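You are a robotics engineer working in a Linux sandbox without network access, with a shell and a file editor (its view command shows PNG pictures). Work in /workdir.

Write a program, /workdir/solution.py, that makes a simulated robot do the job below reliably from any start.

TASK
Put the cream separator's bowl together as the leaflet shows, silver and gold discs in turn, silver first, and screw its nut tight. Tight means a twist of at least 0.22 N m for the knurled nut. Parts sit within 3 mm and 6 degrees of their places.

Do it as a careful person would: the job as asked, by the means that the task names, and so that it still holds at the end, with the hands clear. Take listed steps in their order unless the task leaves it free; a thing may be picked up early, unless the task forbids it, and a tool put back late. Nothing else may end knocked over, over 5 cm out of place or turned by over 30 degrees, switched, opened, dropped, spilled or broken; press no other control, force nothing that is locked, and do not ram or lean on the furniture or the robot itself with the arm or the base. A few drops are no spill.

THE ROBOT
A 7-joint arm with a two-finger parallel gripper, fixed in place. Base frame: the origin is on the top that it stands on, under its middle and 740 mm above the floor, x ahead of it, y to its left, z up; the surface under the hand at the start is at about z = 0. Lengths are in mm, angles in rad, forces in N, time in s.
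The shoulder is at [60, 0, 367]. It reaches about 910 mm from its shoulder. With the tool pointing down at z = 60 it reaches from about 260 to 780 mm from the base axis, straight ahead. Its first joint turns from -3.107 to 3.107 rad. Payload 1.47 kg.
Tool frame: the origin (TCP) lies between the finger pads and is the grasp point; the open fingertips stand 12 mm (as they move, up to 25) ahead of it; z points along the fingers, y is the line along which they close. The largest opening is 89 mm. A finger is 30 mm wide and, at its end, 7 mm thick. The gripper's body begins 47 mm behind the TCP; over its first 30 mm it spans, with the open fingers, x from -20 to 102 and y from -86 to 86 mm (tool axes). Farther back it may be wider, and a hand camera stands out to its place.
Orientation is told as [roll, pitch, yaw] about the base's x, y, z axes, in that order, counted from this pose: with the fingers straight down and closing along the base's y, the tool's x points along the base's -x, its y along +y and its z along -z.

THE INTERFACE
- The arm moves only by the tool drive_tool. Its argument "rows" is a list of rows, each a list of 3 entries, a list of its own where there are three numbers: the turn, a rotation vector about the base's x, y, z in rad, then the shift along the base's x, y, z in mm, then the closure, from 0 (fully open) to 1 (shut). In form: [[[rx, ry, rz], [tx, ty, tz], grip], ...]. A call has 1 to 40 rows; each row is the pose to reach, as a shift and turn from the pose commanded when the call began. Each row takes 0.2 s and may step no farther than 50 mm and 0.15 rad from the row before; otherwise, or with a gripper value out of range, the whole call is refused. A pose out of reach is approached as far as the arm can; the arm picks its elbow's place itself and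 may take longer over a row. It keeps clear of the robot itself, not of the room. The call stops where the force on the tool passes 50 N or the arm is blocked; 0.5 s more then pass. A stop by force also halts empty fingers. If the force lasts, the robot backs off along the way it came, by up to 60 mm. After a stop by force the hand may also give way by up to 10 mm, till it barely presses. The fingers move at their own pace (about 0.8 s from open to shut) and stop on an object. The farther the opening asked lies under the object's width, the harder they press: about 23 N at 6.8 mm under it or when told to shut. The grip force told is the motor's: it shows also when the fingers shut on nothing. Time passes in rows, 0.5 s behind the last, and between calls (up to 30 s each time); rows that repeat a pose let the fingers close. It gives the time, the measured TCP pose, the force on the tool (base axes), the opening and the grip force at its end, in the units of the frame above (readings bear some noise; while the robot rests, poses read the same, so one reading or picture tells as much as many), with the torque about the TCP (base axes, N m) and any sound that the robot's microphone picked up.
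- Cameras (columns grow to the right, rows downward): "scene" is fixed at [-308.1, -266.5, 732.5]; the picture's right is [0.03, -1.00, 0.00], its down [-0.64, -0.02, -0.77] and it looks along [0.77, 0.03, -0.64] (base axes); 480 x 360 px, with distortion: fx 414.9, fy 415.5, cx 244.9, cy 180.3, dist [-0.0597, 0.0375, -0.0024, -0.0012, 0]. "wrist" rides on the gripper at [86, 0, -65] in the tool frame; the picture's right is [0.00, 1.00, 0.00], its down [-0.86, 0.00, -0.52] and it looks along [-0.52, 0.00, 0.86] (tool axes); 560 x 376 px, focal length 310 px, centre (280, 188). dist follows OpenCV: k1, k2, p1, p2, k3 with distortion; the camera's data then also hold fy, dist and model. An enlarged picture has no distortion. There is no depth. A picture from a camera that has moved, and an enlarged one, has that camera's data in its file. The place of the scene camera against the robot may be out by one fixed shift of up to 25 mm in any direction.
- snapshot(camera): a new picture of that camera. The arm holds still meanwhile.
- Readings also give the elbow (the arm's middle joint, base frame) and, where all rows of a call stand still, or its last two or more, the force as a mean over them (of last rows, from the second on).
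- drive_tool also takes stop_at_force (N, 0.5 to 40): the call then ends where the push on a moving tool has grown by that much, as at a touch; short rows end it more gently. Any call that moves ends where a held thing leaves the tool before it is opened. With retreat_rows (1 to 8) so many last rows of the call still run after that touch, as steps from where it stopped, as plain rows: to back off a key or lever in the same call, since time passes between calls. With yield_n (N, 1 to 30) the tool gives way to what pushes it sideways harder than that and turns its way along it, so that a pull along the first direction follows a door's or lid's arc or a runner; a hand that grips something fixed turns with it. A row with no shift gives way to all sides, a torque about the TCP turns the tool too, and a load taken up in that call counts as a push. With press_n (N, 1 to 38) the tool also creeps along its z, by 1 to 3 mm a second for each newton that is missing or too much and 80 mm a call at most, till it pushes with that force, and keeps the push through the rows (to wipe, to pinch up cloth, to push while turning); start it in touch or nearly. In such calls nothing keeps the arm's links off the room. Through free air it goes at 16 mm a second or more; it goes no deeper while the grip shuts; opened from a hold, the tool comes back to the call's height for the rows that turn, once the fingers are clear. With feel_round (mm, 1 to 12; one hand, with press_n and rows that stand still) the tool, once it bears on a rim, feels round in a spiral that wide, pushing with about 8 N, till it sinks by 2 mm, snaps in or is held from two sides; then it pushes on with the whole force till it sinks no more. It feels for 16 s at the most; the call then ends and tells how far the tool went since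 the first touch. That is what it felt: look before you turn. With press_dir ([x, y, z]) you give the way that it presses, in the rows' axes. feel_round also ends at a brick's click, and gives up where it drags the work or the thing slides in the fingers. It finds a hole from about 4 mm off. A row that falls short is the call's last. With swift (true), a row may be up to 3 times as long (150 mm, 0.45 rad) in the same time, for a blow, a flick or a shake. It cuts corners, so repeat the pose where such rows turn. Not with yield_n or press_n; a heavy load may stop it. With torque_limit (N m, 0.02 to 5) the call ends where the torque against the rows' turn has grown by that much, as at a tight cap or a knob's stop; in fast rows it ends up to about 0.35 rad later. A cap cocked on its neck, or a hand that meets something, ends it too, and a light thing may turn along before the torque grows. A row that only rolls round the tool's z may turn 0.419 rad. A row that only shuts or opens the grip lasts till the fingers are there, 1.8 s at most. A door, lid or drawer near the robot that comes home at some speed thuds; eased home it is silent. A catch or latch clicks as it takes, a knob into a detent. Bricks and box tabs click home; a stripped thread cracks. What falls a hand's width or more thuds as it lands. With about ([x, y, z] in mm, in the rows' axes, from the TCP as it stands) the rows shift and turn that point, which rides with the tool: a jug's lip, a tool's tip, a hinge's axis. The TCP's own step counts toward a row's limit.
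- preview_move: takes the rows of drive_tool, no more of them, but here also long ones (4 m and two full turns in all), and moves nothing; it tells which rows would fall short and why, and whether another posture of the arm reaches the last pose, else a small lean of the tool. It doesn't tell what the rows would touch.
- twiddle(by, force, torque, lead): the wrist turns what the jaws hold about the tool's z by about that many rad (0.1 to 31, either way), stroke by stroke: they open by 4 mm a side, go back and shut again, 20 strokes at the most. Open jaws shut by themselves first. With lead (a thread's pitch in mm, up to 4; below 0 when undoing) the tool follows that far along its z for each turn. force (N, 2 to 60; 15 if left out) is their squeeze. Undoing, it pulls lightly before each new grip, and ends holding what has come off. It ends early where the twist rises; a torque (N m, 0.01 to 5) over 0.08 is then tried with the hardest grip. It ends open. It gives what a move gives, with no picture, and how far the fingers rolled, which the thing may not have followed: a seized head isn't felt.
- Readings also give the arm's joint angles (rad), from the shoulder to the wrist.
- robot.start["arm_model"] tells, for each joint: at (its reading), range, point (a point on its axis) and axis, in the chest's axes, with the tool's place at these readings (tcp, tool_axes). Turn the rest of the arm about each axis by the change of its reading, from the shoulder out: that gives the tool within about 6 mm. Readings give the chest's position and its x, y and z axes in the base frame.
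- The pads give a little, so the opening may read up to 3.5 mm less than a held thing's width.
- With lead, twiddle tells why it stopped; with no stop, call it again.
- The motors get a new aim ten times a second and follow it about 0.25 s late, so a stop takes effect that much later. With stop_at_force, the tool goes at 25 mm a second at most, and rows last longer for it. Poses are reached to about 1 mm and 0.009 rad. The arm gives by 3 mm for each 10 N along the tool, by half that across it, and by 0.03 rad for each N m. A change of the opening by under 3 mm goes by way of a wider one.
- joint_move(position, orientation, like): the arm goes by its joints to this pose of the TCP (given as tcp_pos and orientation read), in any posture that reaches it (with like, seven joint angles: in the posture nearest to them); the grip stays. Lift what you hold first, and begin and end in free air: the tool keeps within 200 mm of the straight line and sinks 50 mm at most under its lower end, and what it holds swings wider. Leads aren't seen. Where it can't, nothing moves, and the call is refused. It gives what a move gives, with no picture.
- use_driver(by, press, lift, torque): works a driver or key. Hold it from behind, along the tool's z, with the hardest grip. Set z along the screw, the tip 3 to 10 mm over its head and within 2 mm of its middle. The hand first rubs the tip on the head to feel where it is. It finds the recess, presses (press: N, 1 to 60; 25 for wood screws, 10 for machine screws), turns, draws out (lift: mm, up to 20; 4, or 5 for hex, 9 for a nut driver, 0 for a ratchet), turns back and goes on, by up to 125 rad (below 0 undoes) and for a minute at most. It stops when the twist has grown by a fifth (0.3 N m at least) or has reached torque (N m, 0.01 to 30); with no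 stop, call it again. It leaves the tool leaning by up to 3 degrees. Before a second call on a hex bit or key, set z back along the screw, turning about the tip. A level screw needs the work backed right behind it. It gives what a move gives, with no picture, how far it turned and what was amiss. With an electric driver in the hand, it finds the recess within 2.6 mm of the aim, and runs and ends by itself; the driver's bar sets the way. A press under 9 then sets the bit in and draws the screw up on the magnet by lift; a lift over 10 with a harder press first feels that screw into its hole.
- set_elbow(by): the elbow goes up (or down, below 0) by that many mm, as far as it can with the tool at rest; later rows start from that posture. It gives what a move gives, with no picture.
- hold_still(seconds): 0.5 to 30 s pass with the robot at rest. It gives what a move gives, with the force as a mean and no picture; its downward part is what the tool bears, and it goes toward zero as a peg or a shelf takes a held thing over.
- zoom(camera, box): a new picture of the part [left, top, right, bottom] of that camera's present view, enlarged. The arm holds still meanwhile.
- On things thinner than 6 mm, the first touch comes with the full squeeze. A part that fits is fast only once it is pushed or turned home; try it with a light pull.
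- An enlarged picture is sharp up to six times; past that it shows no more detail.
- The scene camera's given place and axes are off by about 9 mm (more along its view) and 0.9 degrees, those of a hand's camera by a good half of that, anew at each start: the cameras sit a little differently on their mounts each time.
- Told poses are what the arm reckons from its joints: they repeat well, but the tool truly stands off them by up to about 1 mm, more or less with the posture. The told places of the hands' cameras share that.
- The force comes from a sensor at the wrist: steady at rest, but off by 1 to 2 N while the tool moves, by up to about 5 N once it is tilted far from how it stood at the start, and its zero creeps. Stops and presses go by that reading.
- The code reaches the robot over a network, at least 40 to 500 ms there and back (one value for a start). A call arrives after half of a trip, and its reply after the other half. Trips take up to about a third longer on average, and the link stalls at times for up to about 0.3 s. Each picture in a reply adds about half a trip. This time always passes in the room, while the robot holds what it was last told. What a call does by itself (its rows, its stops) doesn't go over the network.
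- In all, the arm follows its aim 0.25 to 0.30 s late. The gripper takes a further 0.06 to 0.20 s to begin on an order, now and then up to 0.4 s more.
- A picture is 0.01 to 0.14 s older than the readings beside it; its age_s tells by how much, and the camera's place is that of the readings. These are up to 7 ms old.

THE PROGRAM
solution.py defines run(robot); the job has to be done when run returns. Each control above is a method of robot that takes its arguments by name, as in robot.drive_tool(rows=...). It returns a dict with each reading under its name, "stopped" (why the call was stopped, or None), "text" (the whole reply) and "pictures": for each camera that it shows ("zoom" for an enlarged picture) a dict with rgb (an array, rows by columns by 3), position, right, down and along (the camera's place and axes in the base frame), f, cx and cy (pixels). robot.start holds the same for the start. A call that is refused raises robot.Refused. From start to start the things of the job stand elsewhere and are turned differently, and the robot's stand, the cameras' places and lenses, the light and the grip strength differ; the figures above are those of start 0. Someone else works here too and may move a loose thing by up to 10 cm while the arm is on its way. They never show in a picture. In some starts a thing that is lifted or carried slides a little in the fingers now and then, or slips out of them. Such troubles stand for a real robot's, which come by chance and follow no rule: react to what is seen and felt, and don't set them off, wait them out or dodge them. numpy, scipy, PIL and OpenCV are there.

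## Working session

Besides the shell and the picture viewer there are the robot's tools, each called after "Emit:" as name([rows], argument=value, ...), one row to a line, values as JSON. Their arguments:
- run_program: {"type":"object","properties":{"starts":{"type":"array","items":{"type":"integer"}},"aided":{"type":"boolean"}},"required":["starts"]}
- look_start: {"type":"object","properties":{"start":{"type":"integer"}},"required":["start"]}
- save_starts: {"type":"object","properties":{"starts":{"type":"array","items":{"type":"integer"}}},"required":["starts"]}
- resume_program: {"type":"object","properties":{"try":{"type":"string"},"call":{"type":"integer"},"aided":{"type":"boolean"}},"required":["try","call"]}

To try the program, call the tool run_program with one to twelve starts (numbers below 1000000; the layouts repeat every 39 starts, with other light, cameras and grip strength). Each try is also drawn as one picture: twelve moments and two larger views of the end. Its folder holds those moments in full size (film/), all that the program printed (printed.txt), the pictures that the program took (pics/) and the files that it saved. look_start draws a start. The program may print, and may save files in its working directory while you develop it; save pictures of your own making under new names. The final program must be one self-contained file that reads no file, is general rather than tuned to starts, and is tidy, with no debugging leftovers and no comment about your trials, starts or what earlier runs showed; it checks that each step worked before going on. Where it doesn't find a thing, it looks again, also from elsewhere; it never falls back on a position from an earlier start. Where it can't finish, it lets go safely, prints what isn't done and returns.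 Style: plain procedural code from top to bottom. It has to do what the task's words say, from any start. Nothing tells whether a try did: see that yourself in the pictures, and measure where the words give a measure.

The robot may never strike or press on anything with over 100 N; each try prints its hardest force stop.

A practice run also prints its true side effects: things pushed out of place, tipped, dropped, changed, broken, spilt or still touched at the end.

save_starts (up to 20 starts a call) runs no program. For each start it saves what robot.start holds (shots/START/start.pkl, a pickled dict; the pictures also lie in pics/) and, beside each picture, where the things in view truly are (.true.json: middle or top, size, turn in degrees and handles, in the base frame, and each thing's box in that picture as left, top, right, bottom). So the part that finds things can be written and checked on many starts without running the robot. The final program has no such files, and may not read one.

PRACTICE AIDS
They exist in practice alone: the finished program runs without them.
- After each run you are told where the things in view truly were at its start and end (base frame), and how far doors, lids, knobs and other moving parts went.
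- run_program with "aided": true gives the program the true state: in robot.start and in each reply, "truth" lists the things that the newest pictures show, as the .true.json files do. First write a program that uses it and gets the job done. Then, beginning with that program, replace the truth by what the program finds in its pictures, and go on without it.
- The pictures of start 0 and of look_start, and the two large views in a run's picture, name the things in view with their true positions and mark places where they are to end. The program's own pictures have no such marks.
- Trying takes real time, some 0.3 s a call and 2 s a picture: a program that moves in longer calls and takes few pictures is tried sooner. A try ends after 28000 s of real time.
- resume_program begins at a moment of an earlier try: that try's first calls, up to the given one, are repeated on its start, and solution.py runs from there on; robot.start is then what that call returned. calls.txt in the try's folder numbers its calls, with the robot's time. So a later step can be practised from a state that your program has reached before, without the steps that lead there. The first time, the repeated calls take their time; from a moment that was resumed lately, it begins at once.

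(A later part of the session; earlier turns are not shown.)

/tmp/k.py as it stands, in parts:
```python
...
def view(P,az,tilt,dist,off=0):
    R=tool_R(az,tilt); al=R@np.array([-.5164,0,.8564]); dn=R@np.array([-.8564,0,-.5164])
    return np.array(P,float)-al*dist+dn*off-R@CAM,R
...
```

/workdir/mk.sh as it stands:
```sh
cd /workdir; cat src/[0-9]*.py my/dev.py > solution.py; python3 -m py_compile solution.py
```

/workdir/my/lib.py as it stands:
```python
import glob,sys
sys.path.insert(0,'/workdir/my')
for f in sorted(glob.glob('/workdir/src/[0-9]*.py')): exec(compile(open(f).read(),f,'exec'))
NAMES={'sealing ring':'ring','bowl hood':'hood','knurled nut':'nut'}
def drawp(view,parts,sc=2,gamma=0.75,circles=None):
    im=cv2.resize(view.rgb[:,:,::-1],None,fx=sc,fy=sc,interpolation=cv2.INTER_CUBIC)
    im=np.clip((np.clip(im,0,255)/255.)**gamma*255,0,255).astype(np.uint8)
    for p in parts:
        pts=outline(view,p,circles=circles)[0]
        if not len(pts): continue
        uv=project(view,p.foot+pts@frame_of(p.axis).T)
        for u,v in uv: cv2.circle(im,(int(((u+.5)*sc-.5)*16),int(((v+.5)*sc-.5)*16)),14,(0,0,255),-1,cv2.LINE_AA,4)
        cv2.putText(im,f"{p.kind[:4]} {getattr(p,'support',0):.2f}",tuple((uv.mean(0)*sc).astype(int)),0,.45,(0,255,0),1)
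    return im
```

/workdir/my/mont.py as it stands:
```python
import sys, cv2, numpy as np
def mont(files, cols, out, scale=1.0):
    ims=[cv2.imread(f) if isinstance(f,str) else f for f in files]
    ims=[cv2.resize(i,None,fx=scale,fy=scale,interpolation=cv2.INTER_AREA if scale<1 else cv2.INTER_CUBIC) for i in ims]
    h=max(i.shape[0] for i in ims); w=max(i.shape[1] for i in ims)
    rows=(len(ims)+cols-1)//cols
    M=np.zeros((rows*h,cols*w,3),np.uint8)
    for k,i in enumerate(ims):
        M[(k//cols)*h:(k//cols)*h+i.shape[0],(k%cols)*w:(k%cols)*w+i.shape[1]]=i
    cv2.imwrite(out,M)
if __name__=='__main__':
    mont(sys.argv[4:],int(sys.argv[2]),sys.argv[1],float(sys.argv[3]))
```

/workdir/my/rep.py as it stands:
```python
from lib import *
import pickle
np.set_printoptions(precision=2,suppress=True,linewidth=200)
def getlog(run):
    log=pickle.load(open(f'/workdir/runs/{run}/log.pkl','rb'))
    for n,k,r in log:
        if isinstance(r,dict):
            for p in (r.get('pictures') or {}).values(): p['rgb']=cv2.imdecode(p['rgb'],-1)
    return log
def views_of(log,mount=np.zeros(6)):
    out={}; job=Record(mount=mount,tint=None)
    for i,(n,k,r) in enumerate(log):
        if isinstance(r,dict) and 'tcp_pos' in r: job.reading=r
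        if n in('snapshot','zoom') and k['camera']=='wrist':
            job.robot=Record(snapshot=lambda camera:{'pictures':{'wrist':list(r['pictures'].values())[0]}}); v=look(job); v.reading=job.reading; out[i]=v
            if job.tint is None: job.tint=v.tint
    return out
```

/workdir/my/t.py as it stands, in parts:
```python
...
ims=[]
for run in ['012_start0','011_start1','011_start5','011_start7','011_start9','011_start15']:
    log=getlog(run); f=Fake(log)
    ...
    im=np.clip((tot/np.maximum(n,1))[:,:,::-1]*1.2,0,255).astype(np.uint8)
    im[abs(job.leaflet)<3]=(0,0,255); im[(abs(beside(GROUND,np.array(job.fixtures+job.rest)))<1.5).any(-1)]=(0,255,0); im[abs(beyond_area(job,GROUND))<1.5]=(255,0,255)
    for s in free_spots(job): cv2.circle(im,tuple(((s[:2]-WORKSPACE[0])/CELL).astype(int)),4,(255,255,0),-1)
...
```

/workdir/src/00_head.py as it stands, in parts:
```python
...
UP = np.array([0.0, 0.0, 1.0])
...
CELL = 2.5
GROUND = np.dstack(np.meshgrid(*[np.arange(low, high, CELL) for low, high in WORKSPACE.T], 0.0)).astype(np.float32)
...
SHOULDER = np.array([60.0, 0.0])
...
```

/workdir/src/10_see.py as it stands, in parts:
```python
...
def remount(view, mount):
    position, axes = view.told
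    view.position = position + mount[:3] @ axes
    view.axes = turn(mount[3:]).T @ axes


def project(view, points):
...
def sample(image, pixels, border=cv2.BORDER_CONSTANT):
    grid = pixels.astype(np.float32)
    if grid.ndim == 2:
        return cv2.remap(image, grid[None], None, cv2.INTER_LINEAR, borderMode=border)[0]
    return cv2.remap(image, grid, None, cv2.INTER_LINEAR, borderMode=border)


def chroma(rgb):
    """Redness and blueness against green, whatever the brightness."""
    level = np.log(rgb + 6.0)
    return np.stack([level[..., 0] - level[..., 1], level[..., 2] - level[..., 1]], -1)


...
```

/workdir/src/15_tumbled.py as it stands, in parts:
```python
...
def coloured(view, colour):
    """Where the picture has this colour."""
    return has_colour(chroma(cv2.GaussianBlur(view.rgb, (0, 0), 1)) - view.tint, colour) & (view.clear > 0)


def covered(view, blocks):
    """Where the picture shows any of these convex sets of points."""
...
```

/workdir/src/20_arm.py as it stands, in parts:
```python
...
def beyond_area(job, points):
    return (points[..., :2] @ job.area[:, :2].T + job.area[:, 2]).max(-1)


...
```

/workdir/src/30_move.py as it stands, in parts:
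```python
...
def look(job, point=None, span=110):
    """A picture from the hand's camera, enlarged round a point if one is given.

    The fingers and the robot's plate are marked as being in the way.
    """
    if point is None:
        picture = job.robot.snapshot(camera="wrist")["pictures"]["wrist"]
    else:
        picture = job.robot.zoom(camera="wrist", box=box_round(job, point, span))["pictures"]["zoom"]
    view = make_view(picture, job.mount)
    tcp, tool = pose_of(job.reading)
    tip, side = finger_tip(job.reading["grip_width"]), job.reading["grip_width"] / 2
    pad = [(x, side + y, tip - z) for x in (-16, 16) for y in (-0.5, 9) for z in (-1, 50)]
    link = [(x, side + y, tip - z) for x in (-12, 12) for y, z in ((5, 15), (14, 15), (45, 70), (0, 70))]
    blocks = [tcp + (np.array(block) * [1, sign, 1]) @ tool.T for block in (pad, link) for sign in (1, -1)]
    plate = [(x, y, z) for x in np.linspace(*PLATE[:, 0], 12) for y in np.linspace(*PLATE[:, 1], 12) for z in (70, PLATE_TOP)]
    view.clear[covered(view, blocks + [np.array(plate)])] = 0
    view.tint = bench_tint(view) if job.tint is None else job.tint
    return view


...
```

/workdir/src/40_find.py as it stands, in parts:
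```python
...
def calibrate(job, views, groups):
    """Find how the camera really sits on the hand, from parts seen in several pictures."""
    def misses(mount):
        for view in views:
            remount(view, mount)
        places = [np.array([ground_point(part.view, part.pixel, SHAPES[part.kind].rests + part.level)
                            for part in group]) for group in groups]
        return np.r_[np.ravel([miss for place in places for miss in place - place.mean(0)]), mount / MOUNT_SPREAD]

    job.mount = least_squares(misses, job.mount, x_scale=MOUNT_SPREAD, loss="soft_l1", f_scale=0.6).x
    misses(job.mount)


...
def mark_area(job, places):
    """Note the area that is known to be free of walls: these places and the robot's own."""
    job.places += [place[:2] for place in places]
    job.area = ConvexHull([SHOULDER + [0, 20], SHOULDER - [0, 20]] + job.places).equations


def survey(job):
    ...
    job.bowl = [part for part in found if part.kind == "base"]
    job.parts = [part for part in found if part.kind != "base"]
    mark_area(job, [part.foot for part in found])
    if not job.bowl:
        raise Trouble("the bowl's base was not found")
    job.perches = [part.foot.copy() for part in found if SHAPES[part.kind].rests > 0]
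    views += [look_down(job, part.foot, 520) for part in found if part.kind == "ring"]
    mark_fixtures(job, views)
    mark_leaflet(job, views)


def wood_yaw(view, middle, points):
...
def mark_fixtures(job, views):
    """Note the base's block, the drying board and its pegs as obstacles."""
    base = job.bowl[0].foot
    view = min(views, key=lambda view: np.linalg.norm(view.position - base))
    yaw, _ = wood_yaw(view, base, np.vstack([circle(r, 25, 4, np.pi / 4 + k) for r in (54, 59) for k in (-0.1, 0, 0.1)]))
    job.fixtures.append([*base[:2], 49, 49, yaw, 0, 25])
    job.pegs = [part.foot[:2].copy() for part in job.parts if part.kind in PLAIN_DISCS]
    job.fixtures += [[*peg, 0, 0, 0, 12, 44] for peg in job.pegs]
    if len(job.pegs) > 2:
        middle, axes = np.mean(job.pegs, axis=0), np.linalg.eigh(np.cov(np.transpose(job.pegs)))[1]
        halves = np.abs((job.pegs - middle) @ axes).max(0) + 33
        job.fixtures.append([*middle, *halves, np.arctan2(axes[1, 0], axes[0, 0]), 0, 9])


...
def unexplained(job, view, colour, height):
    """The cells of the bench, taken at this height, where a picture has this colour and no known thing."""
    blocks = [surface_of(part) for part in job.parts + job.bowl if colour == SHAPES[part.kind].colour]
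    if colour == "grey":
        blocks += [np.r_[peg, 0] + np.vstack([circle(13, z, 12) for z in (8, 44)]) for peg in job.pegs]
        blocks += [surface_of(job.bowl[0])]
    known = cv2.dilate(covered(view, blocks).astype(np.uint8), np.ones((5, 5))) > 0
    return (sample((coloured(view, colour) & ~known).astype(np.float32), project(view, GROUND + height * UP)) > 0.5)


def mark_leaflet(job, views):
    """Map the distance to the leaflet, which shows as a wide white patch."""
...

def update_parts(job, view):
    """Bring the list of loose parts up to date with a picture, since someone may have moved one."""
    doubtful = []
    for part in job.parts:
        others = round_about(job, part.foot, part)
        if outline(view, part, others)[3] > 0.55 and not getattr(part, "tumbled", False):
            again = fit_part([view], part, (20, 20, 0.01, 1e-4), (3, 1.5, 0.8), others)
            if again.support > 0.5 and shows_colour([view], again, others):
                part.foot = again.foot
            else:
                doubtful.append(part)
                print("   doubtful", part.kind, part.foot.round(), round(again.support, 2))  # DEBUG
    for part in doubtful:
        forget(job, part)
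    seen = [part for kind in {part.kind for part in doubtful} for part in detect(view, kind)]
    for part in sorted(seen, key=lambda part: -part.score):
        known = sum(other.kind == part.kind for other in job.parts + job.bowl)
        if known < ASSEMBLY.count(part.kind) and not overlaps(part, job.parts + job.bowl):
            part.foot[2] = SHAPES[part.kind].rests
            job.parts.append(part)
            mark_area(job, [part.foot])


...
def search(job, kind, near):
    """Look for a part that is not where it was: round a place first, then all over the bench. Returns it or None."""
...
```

View /tmp/a.png

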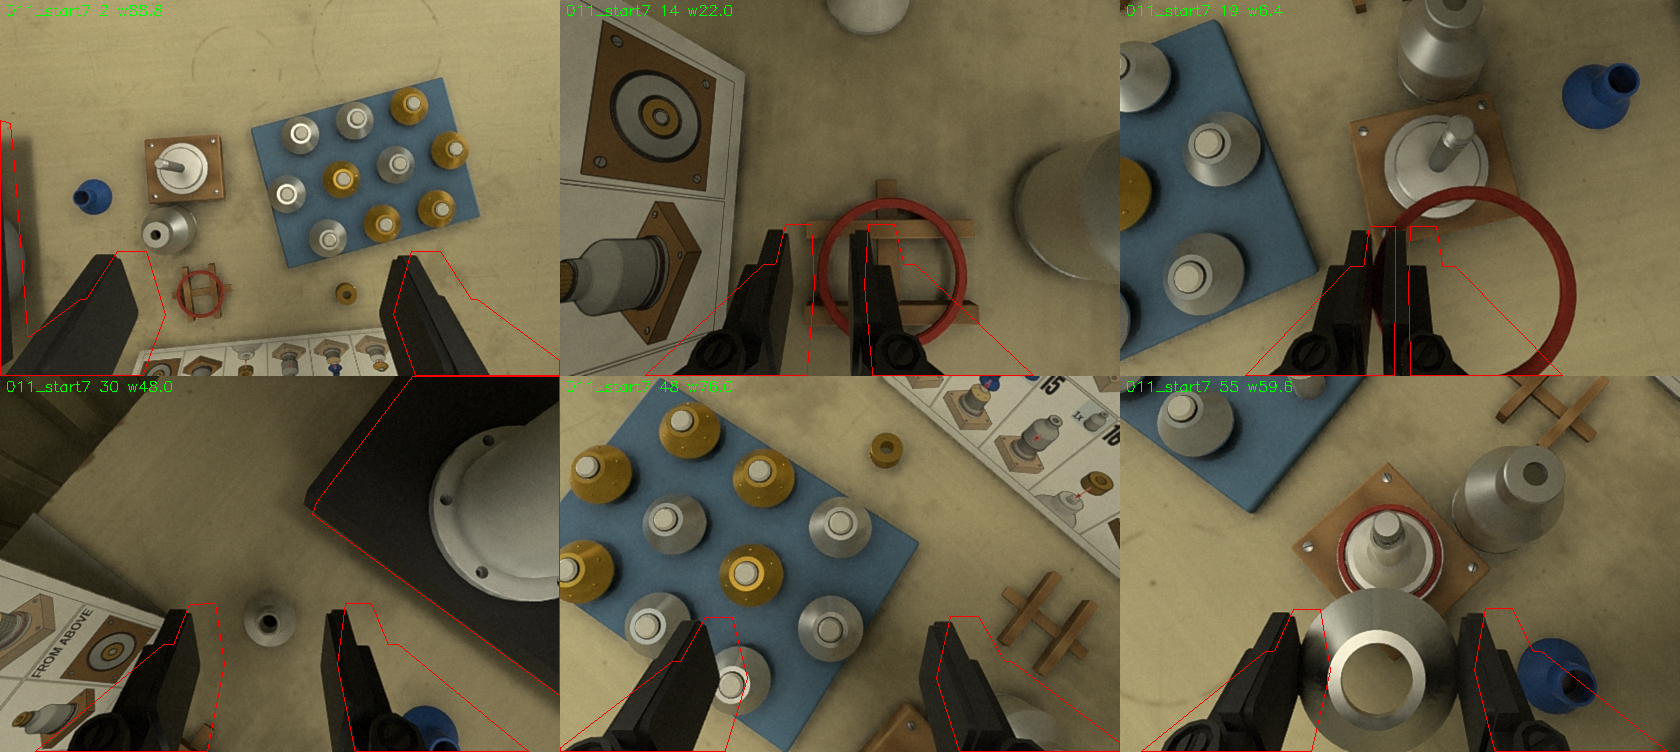

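```bash
cd /workdir; python3 - <<'E'
import re
def sub(f,a,b,n=1):
    s=open(f).read(); assert s.count(a)>=1,(f,a); open(f,'w').write(s.replace(a,b) if n==0 else s.replace(a,b,n))
sub('src/30_move.py','''    view.clear[covered(view, blocks + [np.array(plate)])] = 0
''','''    view.in_the_way = blocks + [np.array(plate)]
    view.clear[:] = ~covered(view, view.in_the_way)
''')
sub('src/40_find.py','''    misses(job.mount)
''','''    for view in views:
        remount(view, job.mount)
        view.clear[:] = ~covered(view, view.in_the_way)
''')
E
cat > my/sub.py <<'E'
def sub(f,a,b,n=1):
    f='/workdir/'+f; s=open(f).read(); assert s.count(a)>=1,(f,a); assert n==0 or s.count(a)==1,('many',f,a); open(f,'w').write(s.replace(a,b))
E
cd my; grep -h mount ../runs/011_start*/out.txt; cat > t2.py <<'E'
from rep import *
from mont import mont
import re
ims=[]
for run in ['011_start7','011_start15','011_start9']:
    t=open(f'/workdir/runs/{run}/out.txt').read(); m=np.array(re.search(r'mount \[([^\]]*)\]',t).group(1).split(),float)/[1,1,1,1e3,1e3,1e3]
    log=getlog(run); V=views_of(log[:60],m)
    ks=sorted(V)
    seen=set()
    for k in ks:
        v=V[k]; w=round(v.reading['grip_width']/8)
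        if log[k][0]!='snapshot' or w in seen or w not in (11,6,7): continue
        seen.add(w)
        im=v.rgb[:,:,::-1].astype(np.uint8).copy()
        cs=cv2.findContours((v.clear==0).astype(np.uint8),cv2.RETR_LIST,cv2.CHAIN_APPROX_NONE)[0]
        cv2.drawContours(im,cs,-1,(0,0,255),1); cv2.putText(im,f"{run} {k} w{v.reading['grip_width']}",(5,165),0,.5,(0,255,0),1)
        ims.append(im[150:])
mont(ims[:9],3,'/tmp/a.png')
E
python3 t2.py
```

```text
[12] mount [-1.1  3.7 -1.9 -7.7 -0.5 -5. ] base [220.4 340.4  -0. ] 15 23.3
[16] mount [10.  -0.6 -4.8 -3.6 -0.3 -0.3] base [219.  338.7  -0. ] 15 36.8
[8] mount [ 2.6  5.4 -8.  -4.1  5.5  9.9] base [220.  338.6  -0. ] 15 20.1
[8] mount [-2.2  2.8  9.2  9.   3.7  1.7] base [ 623.1 -312.4    0. ] 15 22.2
[8] mount [ 6.8 -0.6  1.3  1.7  8.8 -5.7] base [390.9 131.8  -0. ] 15 24.0
[14] mount [-1.4  0.2 -8.6  4.8 -1.  -0.7] base [ 514.9 -204.9   -0. ] 15 31.1
```

View /tmp/a.png

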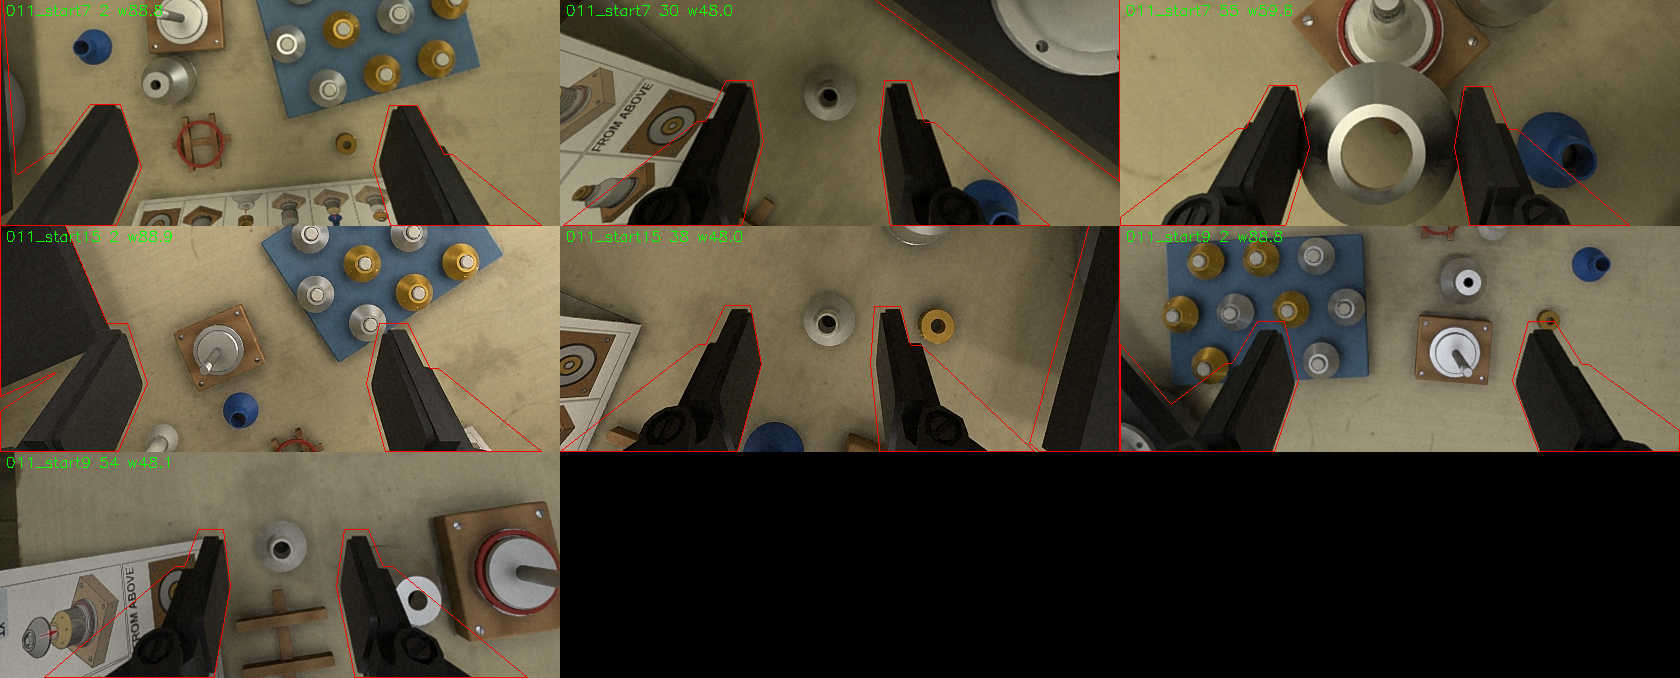

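```bash
cd /workdir/my; python3 - <<'E'
from sub import sub
sub('src/40_find.py','''    known = cv2.dilate(covered(view, blocks).astype(np.uint8), np.ones((5, 5))) > 0
    return (sample((coloured(view, colour) & ~known).astype(np.float32), project(view, GROUND + height * UP)) > 0.5)
''','''    known = cv2.dilate(covered(view, blocks + view.in_the_way).astype(np.uint8), np.ones((5, 5))) > 0
    return sample((coloured(view, colour) & ~known).astype(np.float32), project(view, GROUND + height * UP)) > 0.5
''')
sub('src/40_find.py','''def update_parts(job, view):''','''def mark_bare_bench(job, views):
    """Add the widest bare stretches of bench near the parts to the known area, as places to set a part down."""
    seen = bare = 0
    for view in views:
        pixels = project(view, GROUND)
        shown = sample(view.clear, pixels) > 0.99
        tint = sample(chroma(cv2.GaussianBlur(view.rgb, (0, 0), 2)), pixels) - view.tint
        seen, bare = seen + shown, bare + shown * (np.abs(tint).max(-1) < 0.09)
    room = CELL * cv2.distanceTransform(cv2.medianBlur((bare > 0.7 * seen).astype(np.uint8), 7), cv2.DIST_L2, 5)
    worth = (np.minimum(room, 140) - np.abs(np.linalg.norm(GROUND[..., :2] - SHOULDER, axis=-1) - 480) / 5
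             - np.maximum(beyond_area(job, GROUND), 0) / 5)
    for _ in range(2):
        cell = np.unravel_index(np.argmax(worth * (room > 90)), worth.shape)
        if room[cell] > 90:
            mark_area(job, [GROUND[cell]])
        room[np.linalg.norm(GROUND - GROUND[cell], axis=-1) < 150] = 0
    job.dbg = cv2.medianBlur((bare > 0.7 * seen).astype(np.uint8), 7)  # DEBUG


def update_parts(job, view):''')
sub('src/40_find.py','''    mark_leaflet(job, views)
''','''    mark_leaflet(job, views)
    mark_bare_bench(job, views)
''')
sub('src/40_find.py','''[*base[:2], 49, 49, yaw, 0, 25]''','''[*base[:2], 51, 51, yaw, 0, 25]''')
sub('my/t.py','''    im[abs(job.leaflet)<3]''','''    im[job.dbg==0]//=2; im[abs(job.leaflet)<3]''')
E
python3 t.py
```

```text
012_start0 15 [('gold', 10, np.float64(0.0))]
011_start1 15 []
011_start5 15 [('neck', 9, np.float64(0.0))]
011_start7 15 [('ring', 12, np.float64(0.0))]
011_start9 15 [('ring', 9, np.float64(0.0))]
011_start15 15 [('nut', 12, np.float64(0.0))]
```

View /tmp/a.png

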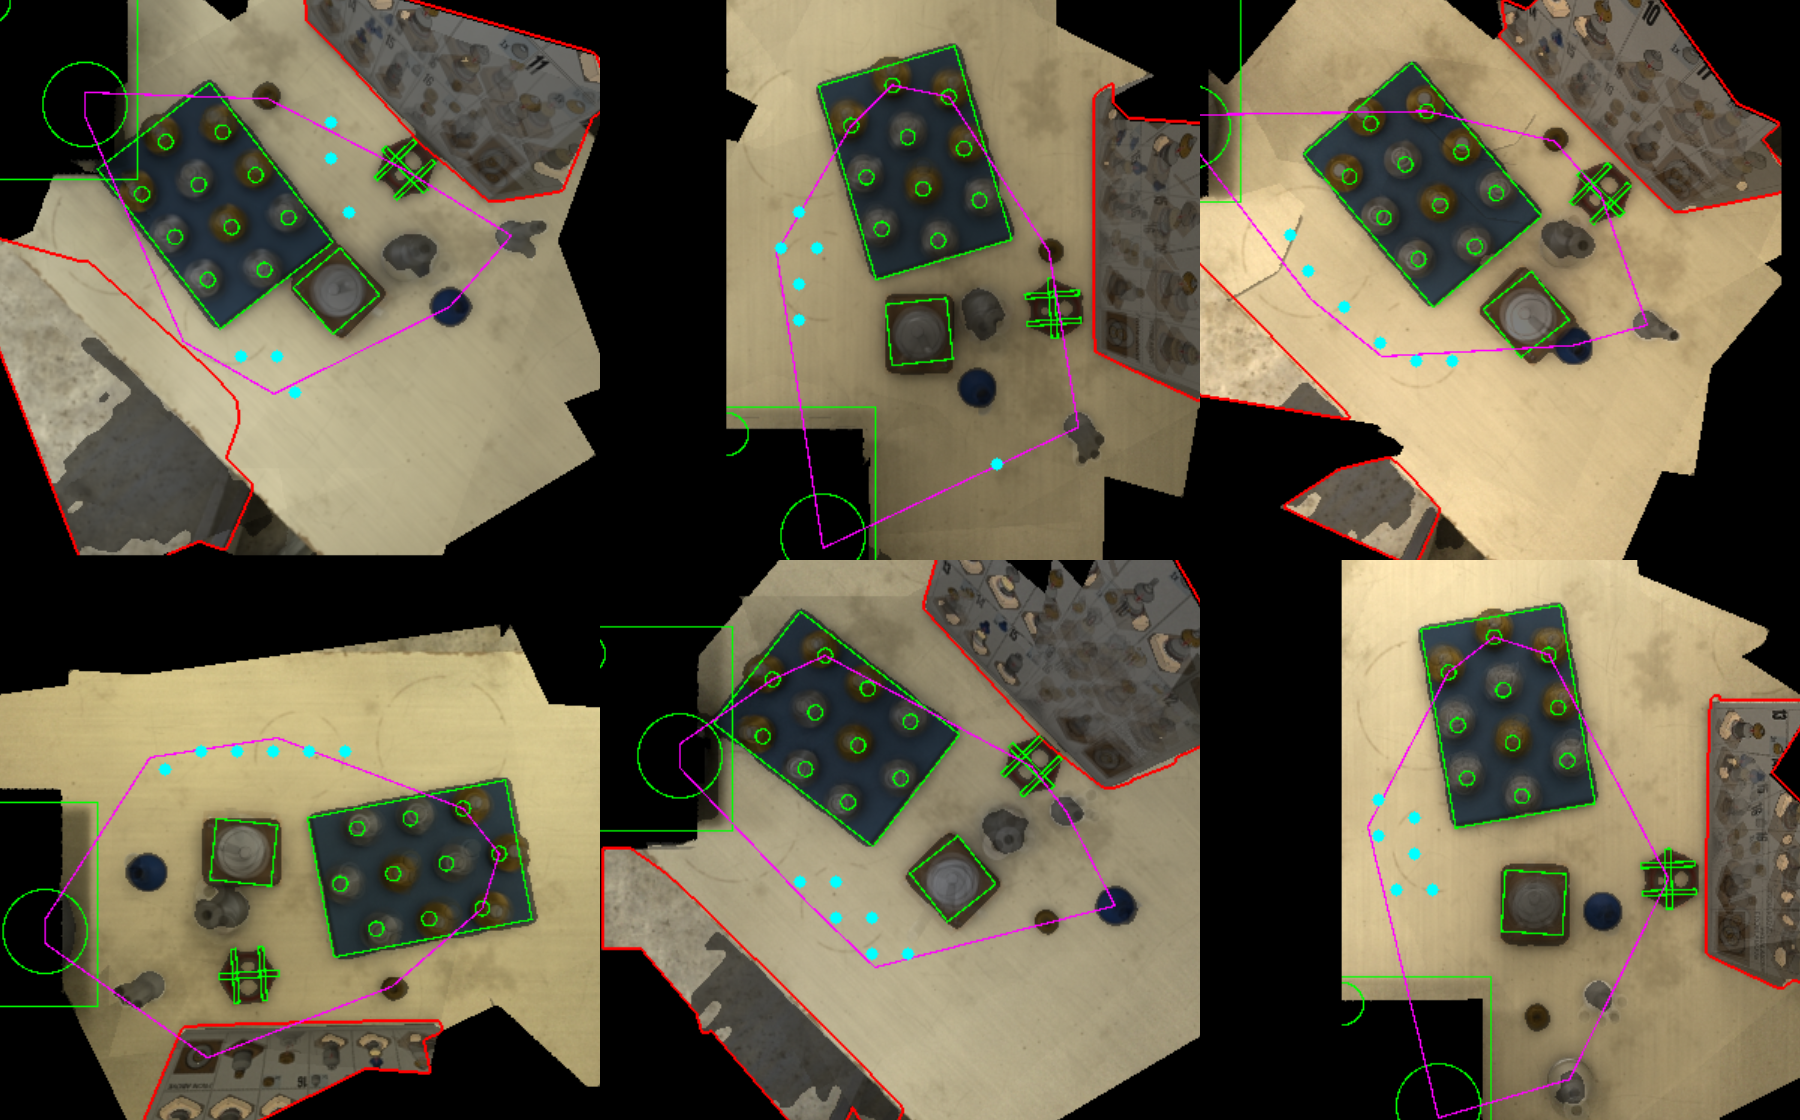

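```bash
cd /workdir/my; python3 - <<'E'
from sub import sub
sub('src/40_find.py','''    room = CELL * cv2.distanceTransform(cv2.medianBlur((bare > 0.7 * seen).astype(np.uint8), 7), cv2.DIST_L2, 5)
''','''    bare = cv2.medianBlur(((bare > 0.7 * seen) & (job.leaflet > 0)).astype(np.uint8), 7)
    room = CELL * cv2.distanceTransform(bare, cv2.DIST_L2, 5)
''')
sub('src/40_find.py','''    job.dbg = cv2.medianBlur((bare > 0.7 * seen).astype(np.uint8), 7)  # DEBUG
''','')
sub('src/40_find.py','< 0.09))','< 0.075))')
sub('my/t.py','im[job.dbg==0]//=2; ','')
E
sh ../mk.sh
```

```text
Traceback (most recent call last):
  File "<stdin>", line 8, in <module>
  File "/workdir/my/sub.py", line 2, in sub
    f='/workdir/'+f; s=open(f).read(); assert s.count(a)>=1,(f,a); assert n==0 or s.count(a)==1,('many',f,a); open(f,'w').write(s.replace(a,b))
                                              ^^^^^^^^^^^^^
AssertionError: ('/workdir/src/40_find.py', '< 0.09))')
```

Emit:
run_program(starts=[1,9])

```text
start 1: the program ran to its end; ended at 619 s after 311 calls; force stops 0; side effects: none; picture: runs/013_start1/film.png
truly, at the start (base frame, mm): silver disc middle [201.0, 665.0, 32.0], turned -74.0 degrees; gold disc middle [107.0, 684.0, 32.0], turned -74.0 degrees; silver disc middle [132.0, 598.0, 32.0], turned -74.0 degrees; gold disc middle [270.0, 732.0, 32.0], turned -74.0 degrees; silver disc middle [321.0, 559.0, 32.0], turned -74.0 degrees; gold disc middle [176.0, 751.0, 32.0], turned -74.0 degrees; silver disc middle [158.0, 511.0, 32.0], turned -74.0 degrees; gold disc middle [227.0, 578.0, 32.0], turned -74.0 degrees; silver disc middle [252.0, 492.0, 32.0], turned -74.0 degrees; gold disc middle [295.0, 646.0, 32.0], turned -74.0 degrees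; sealing ring middle [443.0, 379.0, 14.0], turned -86.0 degrees; distributor middle [486.0, 181.0, 31.0], turned 124.0 degrees; necked disc middle [317.0, 247.0, 17.0], turned -92.0 degrees; bowl hood middle [322.0, 373.0, 41.0], turned -89.0 degrees; knurled nut middle [436.0, 475.0, 7.0], turned 173.0 degrees; drying board middle [214.0, 622.0, 22.0], turned -74.0 degrees
truly, at the end (base frame, mm): sealing ring middle [220.0, 340.0, 35.0], turned -35.0 degrees; bowl hood middle [221.0, 340.0, 77.0], turned -85.0 degrees; knurled nut middle [220.0, 340.0, 125.0], turned -175.0 degrees; ring rest middle [443.0, 379.0, 6.0], turned -86.0 degrees; drying board middle [214.0, 622.0, 22.0], turned -74.0 degrees
[309] The bowl is together and its nut is tight.

start 9: the program ran to its end; ended at 631 s after 305 calls; force stops 0; side effects: none; picture: runs/013_start9/film.png
truly, at the start (base frame, mm): silver disc middle [286.0, 73.0, 32.0], turned -38.0 degrees; gold disc middle [199.0, 33.0, 32.0], turned -38.0 degrees; silver disc middle [270.0, -22.0, 32.0], turned -38.0 degrees; gold disc middle [303.0, 167.0, 32.0], turned -38.0 degrees; silver disc middle [445.0, 57.0, 32.0], turned -38.0 degrees; gold disc middle [215.0, 128.0, 32.0], turned -38.0 degrees; silver disc middle [341.0, -77.0, 32.0], turned -38.0 degrees; gold disc middle [358.0, 17.0, 32.0], turned -38.0 degrees; silver disc middle [429.0, -38.0, 32.0], turned -38.0 degrees; gold disc middle [374.0, 112.0, 32.0], turned -38.0 degrees; sealing ring middle [647.0, -18.0, 14.0], turned -45.0 degrees; distributor middle [704.0, -92.0, 31.0], turned -44.0 degrees; necked disc middle [787.0, -250.0, 17.0], turned 156.0 degrees; bowl hood middle [599.0, -125.0, 41.0], turned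 -44.0 degrees; knurled nut middle [669.0, -274.0, 7.0], turned 13.0 degrees; drying board middle [322.0, 45.0, 22.0], turned -38.0 degrees
truly, at the end (base frame, mm): sealing ring middle [516.0, -205.0, 35.0], turned -69.0 degrees; bowl hood middle [516.0, -206.0, 77.0], turned -56.0 degrees; knurled nut middle [516.0, -205.0, 125.0], turned 26.0 degrees; ring rest middle [651.0, -16.0, 6.0], turned -47.0 degrees; drying board middle [322.0, 45.0, 22.0], turned -38.0 degrees; separator leaflet middle [685.0, 162.0, 133.0], turned -45.0 degrees
[303] The bowl is together and its nut is tight.
```

```bash
cd /workdir; cat runs/013_start1/out.txt | cut -c1-190; echo; grep -v "reached\|spindle" runs/013_start9/out.txt | cut -c1-190
```

```text
[18] mount [-0.9  3.6 -2.9 -7.9 -0.8 -3.4] base [220.2 340.3  -0. ] 15 32.1
[21] pick ring at [443.  379.1  12. ] cost 7.8 depth 0.0 grasp (2, -8, 6, 0.66) z [ 0.61  0.   -0.79]
[24]    close [1.  1.2 0. ] 0.64 shown 0.72
[26]    short 0.8 width 6.3 F [-0.2, 0.4, 0.0]
[30]    held moved [ 1.3  0.3 -0.6] tilt [-0.044  0.068 -0.029] 0.67
[31]    spindle [ 0.3 -0.2  0. ] 0.62
[34]    reached 47.7 of 47.5 F [0.1, 0.2, 0.3] w 6.3 
[37]    seat [-0.8  0.3  0.3] tilt [ 0.003 -0.001] 0.92
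[41] pick distributor at [485.6 181.3   0. ] cost 1.5 depth 0.0 grasp (50, 0, 10, 0.66) z [ 0.61  0.   -0.79]
[43]    close [0.2 0.1 0. ] 0.79 shown 1.00
[45]    short 0.6 width 21.9 F [0.0, 0.1, 0.3]
[49]    held moved [-0.9 -0.1  2.5] tilt [-0.019 -0.008 -0.015] 0.70
[50]    spindle [-0.3 -0.5 -0. ] 0.84
[53]    reached 43.6 of 39.5 F [-0.1, -0.2, 0.8] w 21.9 stopped in row 29: the force o
[54]    reached 43.3 of 39.5 F [-0.2, 0.0, 0.8] w 21.9 stopped in row 4: the force on
[55]    reached 43.3 of 39.5 F [-0.2, -0.1, 0.9] w 21.9 stopped in row 4: the force on
[58]    seat [-0.3  0.8  2.4] tilt [ 0.024 -0.026] 0.73
[61] pick silver disc at [251.9 492.6  24.2] cost 4.0 depth 0.0 grasp (1, -6, 6, 0.66) z [ 0.61  0.   -0.79]
[63]    close [-0.3  0.1  0. ] 0.76 shown 1.00
[65]    short 0.5 width 58.5 F [0.0, 0.2, 0.3]
[69]    held moved [ 1.8 -0.5 -1.3] tilt [0.002 0.024 0.002] 0.98
[70]    spindle [-0.2 -0.6 -0. ] 0.85
[73]    reached 53.4 of 51.0 F [0.3, 0.3, 0.9] w 58.5 stopped in row 25: the force o
[76]    seat [-1.1  0.2  3.8] tilt [-0.024  0.023] 0.79
[80] pick gold disc at [226.5 578.7  24.2] cost 3.9 depth 0.0 grasp (1, -6, 6, 0.66) z [ 0.61  0.   -0.79]
[82]    close [-0.6 -0.2  0. ] 0.75 shown 1.00
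[84]    short 0.0 width 59.1 F [0.1, -0.3, 0.4]
[88]    held moved [ 1.3 -0.6 -0.5] tilt [0.011 0.006 0.009] 0.82
[89]    spindle [ 0.1 -0.7 -0. ] 0.87
[92]    reached 54.9 of 54.5 F [-0.1, 0.5, 1.9] w 59.1 
[95]    seat [-0.  -0.4  1. ] tilt [-0.013  0.01 ] 0.84
[99] pick silver disc at [157.4 511.6  24.2] cost 4.0 depth 0.0 grasp (1, -6, 6, 0.66) z [ 0.61  0.   -0.79]
[101]    close [ 0.1 -0.3  0. ] 0.86 shown 1.00
[103]    short 1.1 width 58.5 F [0.2, 0.1, 0.4]
[107]    held moved [ 1.4 -0.2 -1.2] tilt [0.002 0.018 0.002] 0.94
[108]    spindle [-0.1 -0.6 -0. ] 0.89
[111]    reached 58.9 of 58.0 F [0.2, 0.2, 1.6] w 58.5 
[114]    seat [-0.8  0.4  2.4] tilt [-0.006  0.002] 0.86
[118] pick gold disc at [295.4 646.   24.2] cost 4.2 depth 0.0 grasp (1, -6, 6, 0.66) z [ 0.61  0.   -0.79]
[120]    close [-0.3 -0.3  0. ] 0.78 shown 1.00
[122]    short -0.2 width 60.0 F [0.0, -0.1, 0.6]
[126]    held moved [ 0.7 -0.3 -1. ] tilt [ 0.013 -0.005  0.01 ] 0.80
[127]    spindle [-0.1 -0.6 -0. ] 0.87
[130]    reached 60.9 of 61.5 F [0.1, 0.1, 0.3] w 60.0 
[133]    seat [-0.1  0.7  3.8] tilt [-0.035  0.019] 0.81
[137] pick silver disc at [320.9 559.4  24.2] cost 3.8 depth 0.0 grasp (1, -6, 6, 0.66) z [ 0.61  0.   -0.79]
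[139]    close [-0.4  0.2  0. ] 0.74 shown 1.00
[141]    short 0.8 width 59.7 F [0.1, 0.1, 0.4]
[145]    held moved [ 2.1  0.1 -0.4] tilt [-0.001  0.012 -0.001] 0.98
[146]    spindle [-0.  -0.7 -0. ] 0.82
[149]    reached 64.9 of 65.0 F [0.0, -0.1, 0.2] w 59.7 
[152]    seat [-1.1  0.7  3. ] tilt [-0.028  0.006] 0.79
[156] pick gold disc at [107.2 683.6  24.2] cost 4.1 depth 0.0 grasp (1, -6, 6, 0.66) z [ 0.61  0.   -0.79]
[158]    close [-0.1 -0.5  0. ] 0.87 shown 1.00
[160]    short 0.3 width 59.7 F [-0.3, -0.2, 0.4]
[164]    held moved [ 0.5 -0.2 -0.4] tilt [ 0.014 -0.006  0.011] 0.70
[165]    spindle [ 0.1 -0.6 -0. ] 0.83
[168]    reached 68.5 of 68.5 F [0.0, -0.1, 0.0] w 59.7 
[171]    seat [-1.  -0.5  1.4] tilt [-0.008 -0.001] 0.84
[175] pick silver disc at [132.3 597.3  24.2] cost 3.8 depth 0.0 grasp (1, -6, 6, 0.66) z [ 0.61  0.   -0.79]
[177]    close [-0.2 -0.4  0. ] 0.78 shown 1.00
[179]    short 0.7 width 58.5 F [0.3, -0.3, 0.5]
[183]    held moved [ 2.3  0.4 -0.6] tilt [-0.007 -0.008 -0.005] 0.96
[184]    spindle [ 0.3 -0.8 -0. ] 0.83
[187]    reached 72.8 of 72.0 F [0.3, 0.2, 2.5] w 57.9 
[190]    seat [-1.3  0.   2.3] tilt [-0.001 -0.003] 0.87
[194] pick gold disc at [270.2 731.7  24.2] cost 3.4 depth 0.0 grasp (1, -6, 6, 0.66) z [ 0.61  0.   -0.79]
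[196]    close [-0.1 -0.4  0. ] 0.89 shown 1.00
[198]    short 1.4 width 59.1 F [0.2, -0.1, 2.9]
[202]    held moved [ 0.8 -0.4  0.1] tilt [0.015 0.    0.012] 0.71
[203]    spindle [ 0.1 -0.5 -0. ] 0.86
[206]    reached 75.7 of 75.5 F [0.2, -0.3, 0.7] w 59.1 
[209]    seat [-1.2  0.3  0.9] tilt [ 0.001 -0.012] 0.80
[213] pick silver disc at [200.9 664.6  24.2] cost 3.9 depth 0.0 grasp (1, -6, 6, 0.66) z [ 0.61  0.   -0.79]
[215]    close [ 0.1 -0.6  0. ] 0.84 shown 1.00
[217]    short -0.1 width 57.9 F [-0.1, -0.3, 0.7]
[221]    held moved [ 2.1 -0.1 -1. ] tilt [-0.003  0.009 -0.002] 0.98
[222]    spindle [ 0.3 -0.8 -0. ] 0.85
[225]    reached 81.0 of 79.0 F [-0.2, -0.3, 0.9] w 57.9 stopped in row 17: the force o
[228]    seat [-2.   0.3  1.6] tilt [ 0.001 -0.005] 0.88
[232] pick gold disc at [175.8 750.6  24.2] cost 3.4 depth 0.0 grasp (1, -6, 6, 0.66) z [ 0.61  0.   -0.79]
[234]    close [-0.3 -0.   0. ] 0.92 shown 1.00
[236]    short 0.4 width 58.8 F [-0.1, -0.3, 0.6]
[240]    held moved [ 0.2 -0.2 -0.6] tilt [0.022 0.001 0.018] 0.76
[241]    spindle [-0.  -0.7 -0. ] 0.85
[244]    reached 83.3 of 82.5 F [-0.1, -0.9, 3.3] w 58.5 
[247]    seat [-0.9  0.1  0.7] tilt [-0.001 -0.002] 0.89
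[251] pick necked disc at [317.4 247.3  -0. ] cost 2.0 depth 0.0 grasp (30, -4, 7, 0.66) z [ 0.61  0.   -0.79]
[253]    close [ 0.5 -0.6 -0. ] 0.90 shown 1.00
[255]    short -0.3 width 28.8 F [-0.4, 0.1, 0.8]
[259]    held moved [ 1.   0.5 -1.1] tilt [-0.01  -0.001 -0.008] 0.81
[260]    spindle [ 0.4  0.1 -0. ] 0.77
[263]    reached 79.7 of 77.5 F [-0.2, 0.1, 0.6] w 28.8 stopped in row 18: the force o
[266]    seat [0.9 0.1 0.7] tilt [0.006 0.001] 0.91
[270] pick hood at [323.2 373.9   0. ] cost 1.4 depth 0.0 grasp (76.5, -4, 7, 0.66) z [ 0.61  0.   -0.79]
[272]    close [ 0.2 -1.3  0. ] 0.76 shown 0.54
[274]    short 0.4 width 38.1 F [-0.3, 0.1, 0.0]
[278]    held moved [3.  0.2 1.3] tilt [-0.027  0.005 -0.02 ] 0.96
[279]    spindle [ 0.5  0.2 -0. ] 0.80
[282]    reached 47.9 of 35.5 F [0.5, -1.4, -1.2] w 37.5 stopped in row 27: the force o
[283]    reached 48.2 of 35.5 F [0.0, -0.9, -0.8] w 37.5 stopped in row 3: the force on
[284]    reached 38.0 of 35.5 F [0.3, -1.0, 5.0] w 37.5 
[287]    seat [ 1.4 -1.3 -0.5] tilt [-0.007  0.022] 0.95
[290] pick nut at [436.8 474.8   0. ] cost 0.2 depth 0.0 grasp (9, 0, 5.5, 0.0) z [ 0.  0. -1.]
[292]    close [-0.2 -1.   0. ] 0.68 shown 1.00
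[294]    short 0.3 width 32.4 F [0.7, -0.3, 0.3]
[298]    held moved [ 2.1  0.5 -1.9] tilt [-0.017  0.01   0.   ] 0.71
[299]    spindle [ 1.2 -0.6  0. ] 0.49
[302]    nut on [219.2, 338.4, 153.6] [-0.2, 0.0, 0.8] 32.4 stopped in row 5: the force on the tool changed by as much as was asked; the commanded pose now lies on the row's line, as far alo
[303]    pull [219.2, 338.3, 153.6] [-0.1, 0.2, 0.4] stopped in row 4: the force on the tool changed by as much a
[304]    twiddle 12.008 [219.7, 340.0, 150.9] None
[305]    twiddle 12.008 [220.6, 340.0, 147.1] None
[306]    twiddle 7.034 [220.0, 340.3, 144.7] the twist at the wrist rose to the torque asked for
[309]    seat [0.8 1.3 3.7] tilt [-0.032  0.042] 0.83
[309] The bowl is together and its nut is tight.

[16] mount [-1.2 -0.  -8.9  4.5 -1.1 -0.4] base [ 514.6 -205.1   -0. ] 15 31.6
[19] pick ring at [646.  -17.9  12. ] cost 9.2 depth 0.0 grasp (2, -8, 6, 0.66) z [ 0.61  0.   -0.79]
[22]    close [ 0.  -0.1  0. ] 0.71 shown 0.75
[24]    short -0.3 width 6.9 F [0.4, -0.1, 0.2]
[28]    held moved [ 0.3  1.8 -1.3] tilt [-0.018  0.064 -0.011] 0.88
[35]    seat [ 0.1  0.  -1.4] tilt [-0.014  0.026] 0.97
[39] pick distributor at [702.4 -92.5  -0. ] cost 1.1 depth 0.0 grasp (50, 0, 10, 0.66) z [ 0.61  0.   -0.79]
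[41]    close [0.1 0.3 0. ] 0.78 shown 1.00
[43]    short -0.0 width 21.6 F [0.1, -0.3, 0.3]
[47]    held moved [ 1.2  1.3 -0.5] tilt [-0.004 -0.024 -0.003] 0.63
[54]    seat [-0.2 -0.7  0.1] tilt [0.001 0.004] 0.76
[57] pick silver disc at [427.6 -37.7  24.2] cost 4.7 depth 0.0 grasp (1, -6, 6, 0.66) z [ 0.61  0.   -0.79]
[59]    close [-0.1  0.2  0. ] 0.98 shown 1.00
[61]    short 0.5 width 59.1 F [-0.4, -0.3, 0.2]
[65]    held moved [ 0.4  1.1 -0.6] tilt [-0.002 -0.014 -0.002] 0.95
[72]    seat [-0.1  0.8  5.3] tilt [-0.011 -0.013] 0.83
[76] pick gold disc at [356.5  17.4  24.2] cost 5.9 depth 0.0 grasp (1, -6, 6, 0.66) z [ 0.61  0.   -0.79]
[78]    close [-0.1  0.1 -0. ] 0.99 shown 1.00
[80]    short 1.2 width 59.6 F [0.0, 0.0, 0.0]
[84]    held moved [ 0.2  1.2 -0.4] tilt [-0.    -0.006 -0.   ] 0.91
[91]    seat [-0.2 -0.4 -0.2] tilt [0.005 0.016] 0.89
[95] pick silver disc at [340.2 -77.2  24.2] cost 5.8 depth 0.0 grasp (1, -6, 6, 0.66) z [ 0.61  0.   -0.79]
[97]    close [0.1 0.1 0. ] 1.00 shown 1.00
[99]    short 0.7 width 58.4 F [-0.1, 0.1, -0.1]
[103]    held moved [ 0.5  0.8 -0.6] tilt [-0.001  0.    -0.001] 0.94
[110]    seat [0.2 0.5 3.1] tilt [-0.003 -0.01 ] 0.86
[114] pick gold disc at [372.7 112.1  24.2] cost 5.0 depth 0.0 grasp (1, -6, 6, 0.66) z [ 0.61  0.   -0.79]
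[116]    close [ 0.1  0.  -0. ] 0.95 shown 1.00
[118]    short 0.2 width 58.0 F [-0.1, -0.1, -0.3]
[122]    held moved [-0.8  1.2 -0.6] tilt [ 0.039 -0.006  0.032] 0.87
[129]    seat [0.6 0.8 1.9] tilt [-0.003  0.004] 0.88
[133] pick silver disc at [443.9  57.2  24.2] cost 4.1 depth 0.0 grasp (1, -6, 6, 0.66) z [ 0.61  0.   -0.79]
[135]    close [-0.1 -0.   0. ] 0.98 shown 1.00
[137]    short 0.5 width 58.4 F [-0.2, -0.1, 0.1]
[141]    held moved [ 0.9  0.9 -0.8] tilt [-0.    -0.021  0.   ] 0.96
[148]    seat [0.6 1.  1.4] tilt [0.    0.003] 0.86
[152] pick gold disc at [198.   33.2  24.2] cost 7.5 depth 0.0 grasp (1, -6, 6, 0.66) z [ 0.61  0.   -0.79]
[154]    close [ 0.5 -0.2  0. ] 0.98 shown 1.00
[156]    short 0.0 width 59.1 F [-0.2, 0.0, -0.3]
[160]    held moved [-0.1 -0.1 -0.4] tilt [-0.003 -0.017 -0.002] 0.89
[167]    seat [ 0.4 -0.7  0.8] tilt [-0.014 -0.019] 0.85
[171] pick silver disc at [269.8 -22.1  24.2] cost 6.0 depth 0.0 grasp (1, -6, 6, 0.66) z [ 0.61  0.   -0.79]
[173]    close [ 0.  -0.3  0. ] 0.96 shown 1.00
[175]    short -0.8 width 59.6 F [-0.3, 0.2, 0.0]
[179]    held moved [-1.3  0.2 -1.4] tilt [0.011 0.002 0.008] 0.96
[186]    seat [-0.4 -1.6  1.3] tilt [-0.01  -0.012] 0.90
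[190] pick gold disc at [302.4 167.2  24.2] cost 5.4 depth 0.0 grasp (1, -6, 6, 0.66) z [ 0.61  0.   -0.79]
[192]    close [ 0.2 -0.2  0. ] 0.97 shown 1.00
[194]    short 0.8 width 59.1 F [-0.4, -0.2, 0.0]
[198]    held moved [-1.7  0.6 -2.9] tilt [ 0.017 -0.008  0.014] 0.92
[205]    seat [ 0.4 -0.8  0.2] tilt [-0.007 -0.008] 0.92
[209] pick silver disc at [285.6  72.7  24.2] cost 5.8 depth 0.0 grasp (1, -6, 6, 0.66) z [ 0.61  0.   -0.79]
[211]    close [ 0.6 -0.3  0. ] 0.93 shown 1.00
[213]    short 0.3 width 60.0 F [-0.2, -0.2, 0.1]
[217]    held moved [ 0.   0.1 -1. ] tilt [-0.005 -0.012 -0.004] 0.97
[224]    seat [-0.7 -1.2  1.8] tilt [0.002 0.005] 0.90
[228] pick gold disc at [214.7 127.8  24.2] cost 6.0 depth 0.0 grasp (1, -6, 6, 0.66) z [ 0.61  0.   -0.79]
[230]    close [ 0.3 -0.3  0. ] 0.98 shown 1.00
[232]    short 0.7 width 58.4 F [-0.5, 0.1, -0.2]
[236]    held moved [-0.5  0.1 -0.7] tilt [0.001 0.002 0.001] 0.91
[243]    seat [-0.2 -0.8 -0.1] tilt [-0.001 -0.008] 0.91
[247] pick necked disc at [ 785.6 -249.8   -0. ] cost 0.8 depth 0.0 grasp (30, -4, 7, 0.66) z [ 0.61  0.   -0.79]
[249]    close [ 0.2 -0.5 -0. ] 0.84 shown 1.00
[251]    short -0.3 width 28.1 F [-0.2, -0.2, -0.1]
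[255]    held moved [ 0.9 -0.  -0.3] tilt [-0.002 -0.002 -0.002] 0.92
[262]    seat [ 0.8 -1.5 -0.9] tilt [-0.002 -0.002] 0.91
[266] pick hood at [ 597.7 -125.2   -0. ] cost 1.3 depth 0.0 grasp (76.5, -4, 7, 0.66) z [ 0.61  0.   -0.79]
[268]    close [-0.1 -0.3 -0. ] 0.70 shown 0.54
[270]    short 0.2 width 37.5 F [-0.1, 0.1, 2.4]
[274]    held moved [2.3 0.5 1.3] tilt [-0.025 -0.004 -0.018] 0.96
[281]    seat [-1.1 -1.8 -2. ] tilt [0.016 0.018] 0.90
[284] pick nut at [ 667.8 -273.7    0. ] cost 0.1 depth 0.0 grasp (9, 0, 5.5, 0.0) z [ 0.  0. -1.]
[286]    close [-0.5 -0.3  0. ] 0.77 shown 1.00
[288]    short 0.4 width 32.4 F [-0.1, -0.2, -0.3]
[292]    held moved [ 1.2  0.4 -1.6] tilt [-0.008 -0.     0.   ] 0.81
[296]    nut on [513.9, -204.5, 152.9] [0.2, 0.2, -0.2] 32.4 stopped in row 6: the force on the tool changed by as much as was asked; the commanded pose now lies on the row's line, as far al
[297]    pull [513.9, -204.5, 152.9] [0.3, 0.2, -0.5] stopped in row 3: the force on the tool changed by as much a
[298]    twiddle 12.008 [515.6, -205.0, 150.3] None
[299]    twiddle 12.008 [515.5, -204.6, 147.1] None
[300]    twiddle 8.151 [516.1, -204.2, 146.1] the twist at the wrist rose to the torque asked for
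[303]    seat [ 1.6 -0.5  2.7] tilt [-0.024  0.019] 0.85
[303] The bowl is together and its nut is tight.
```

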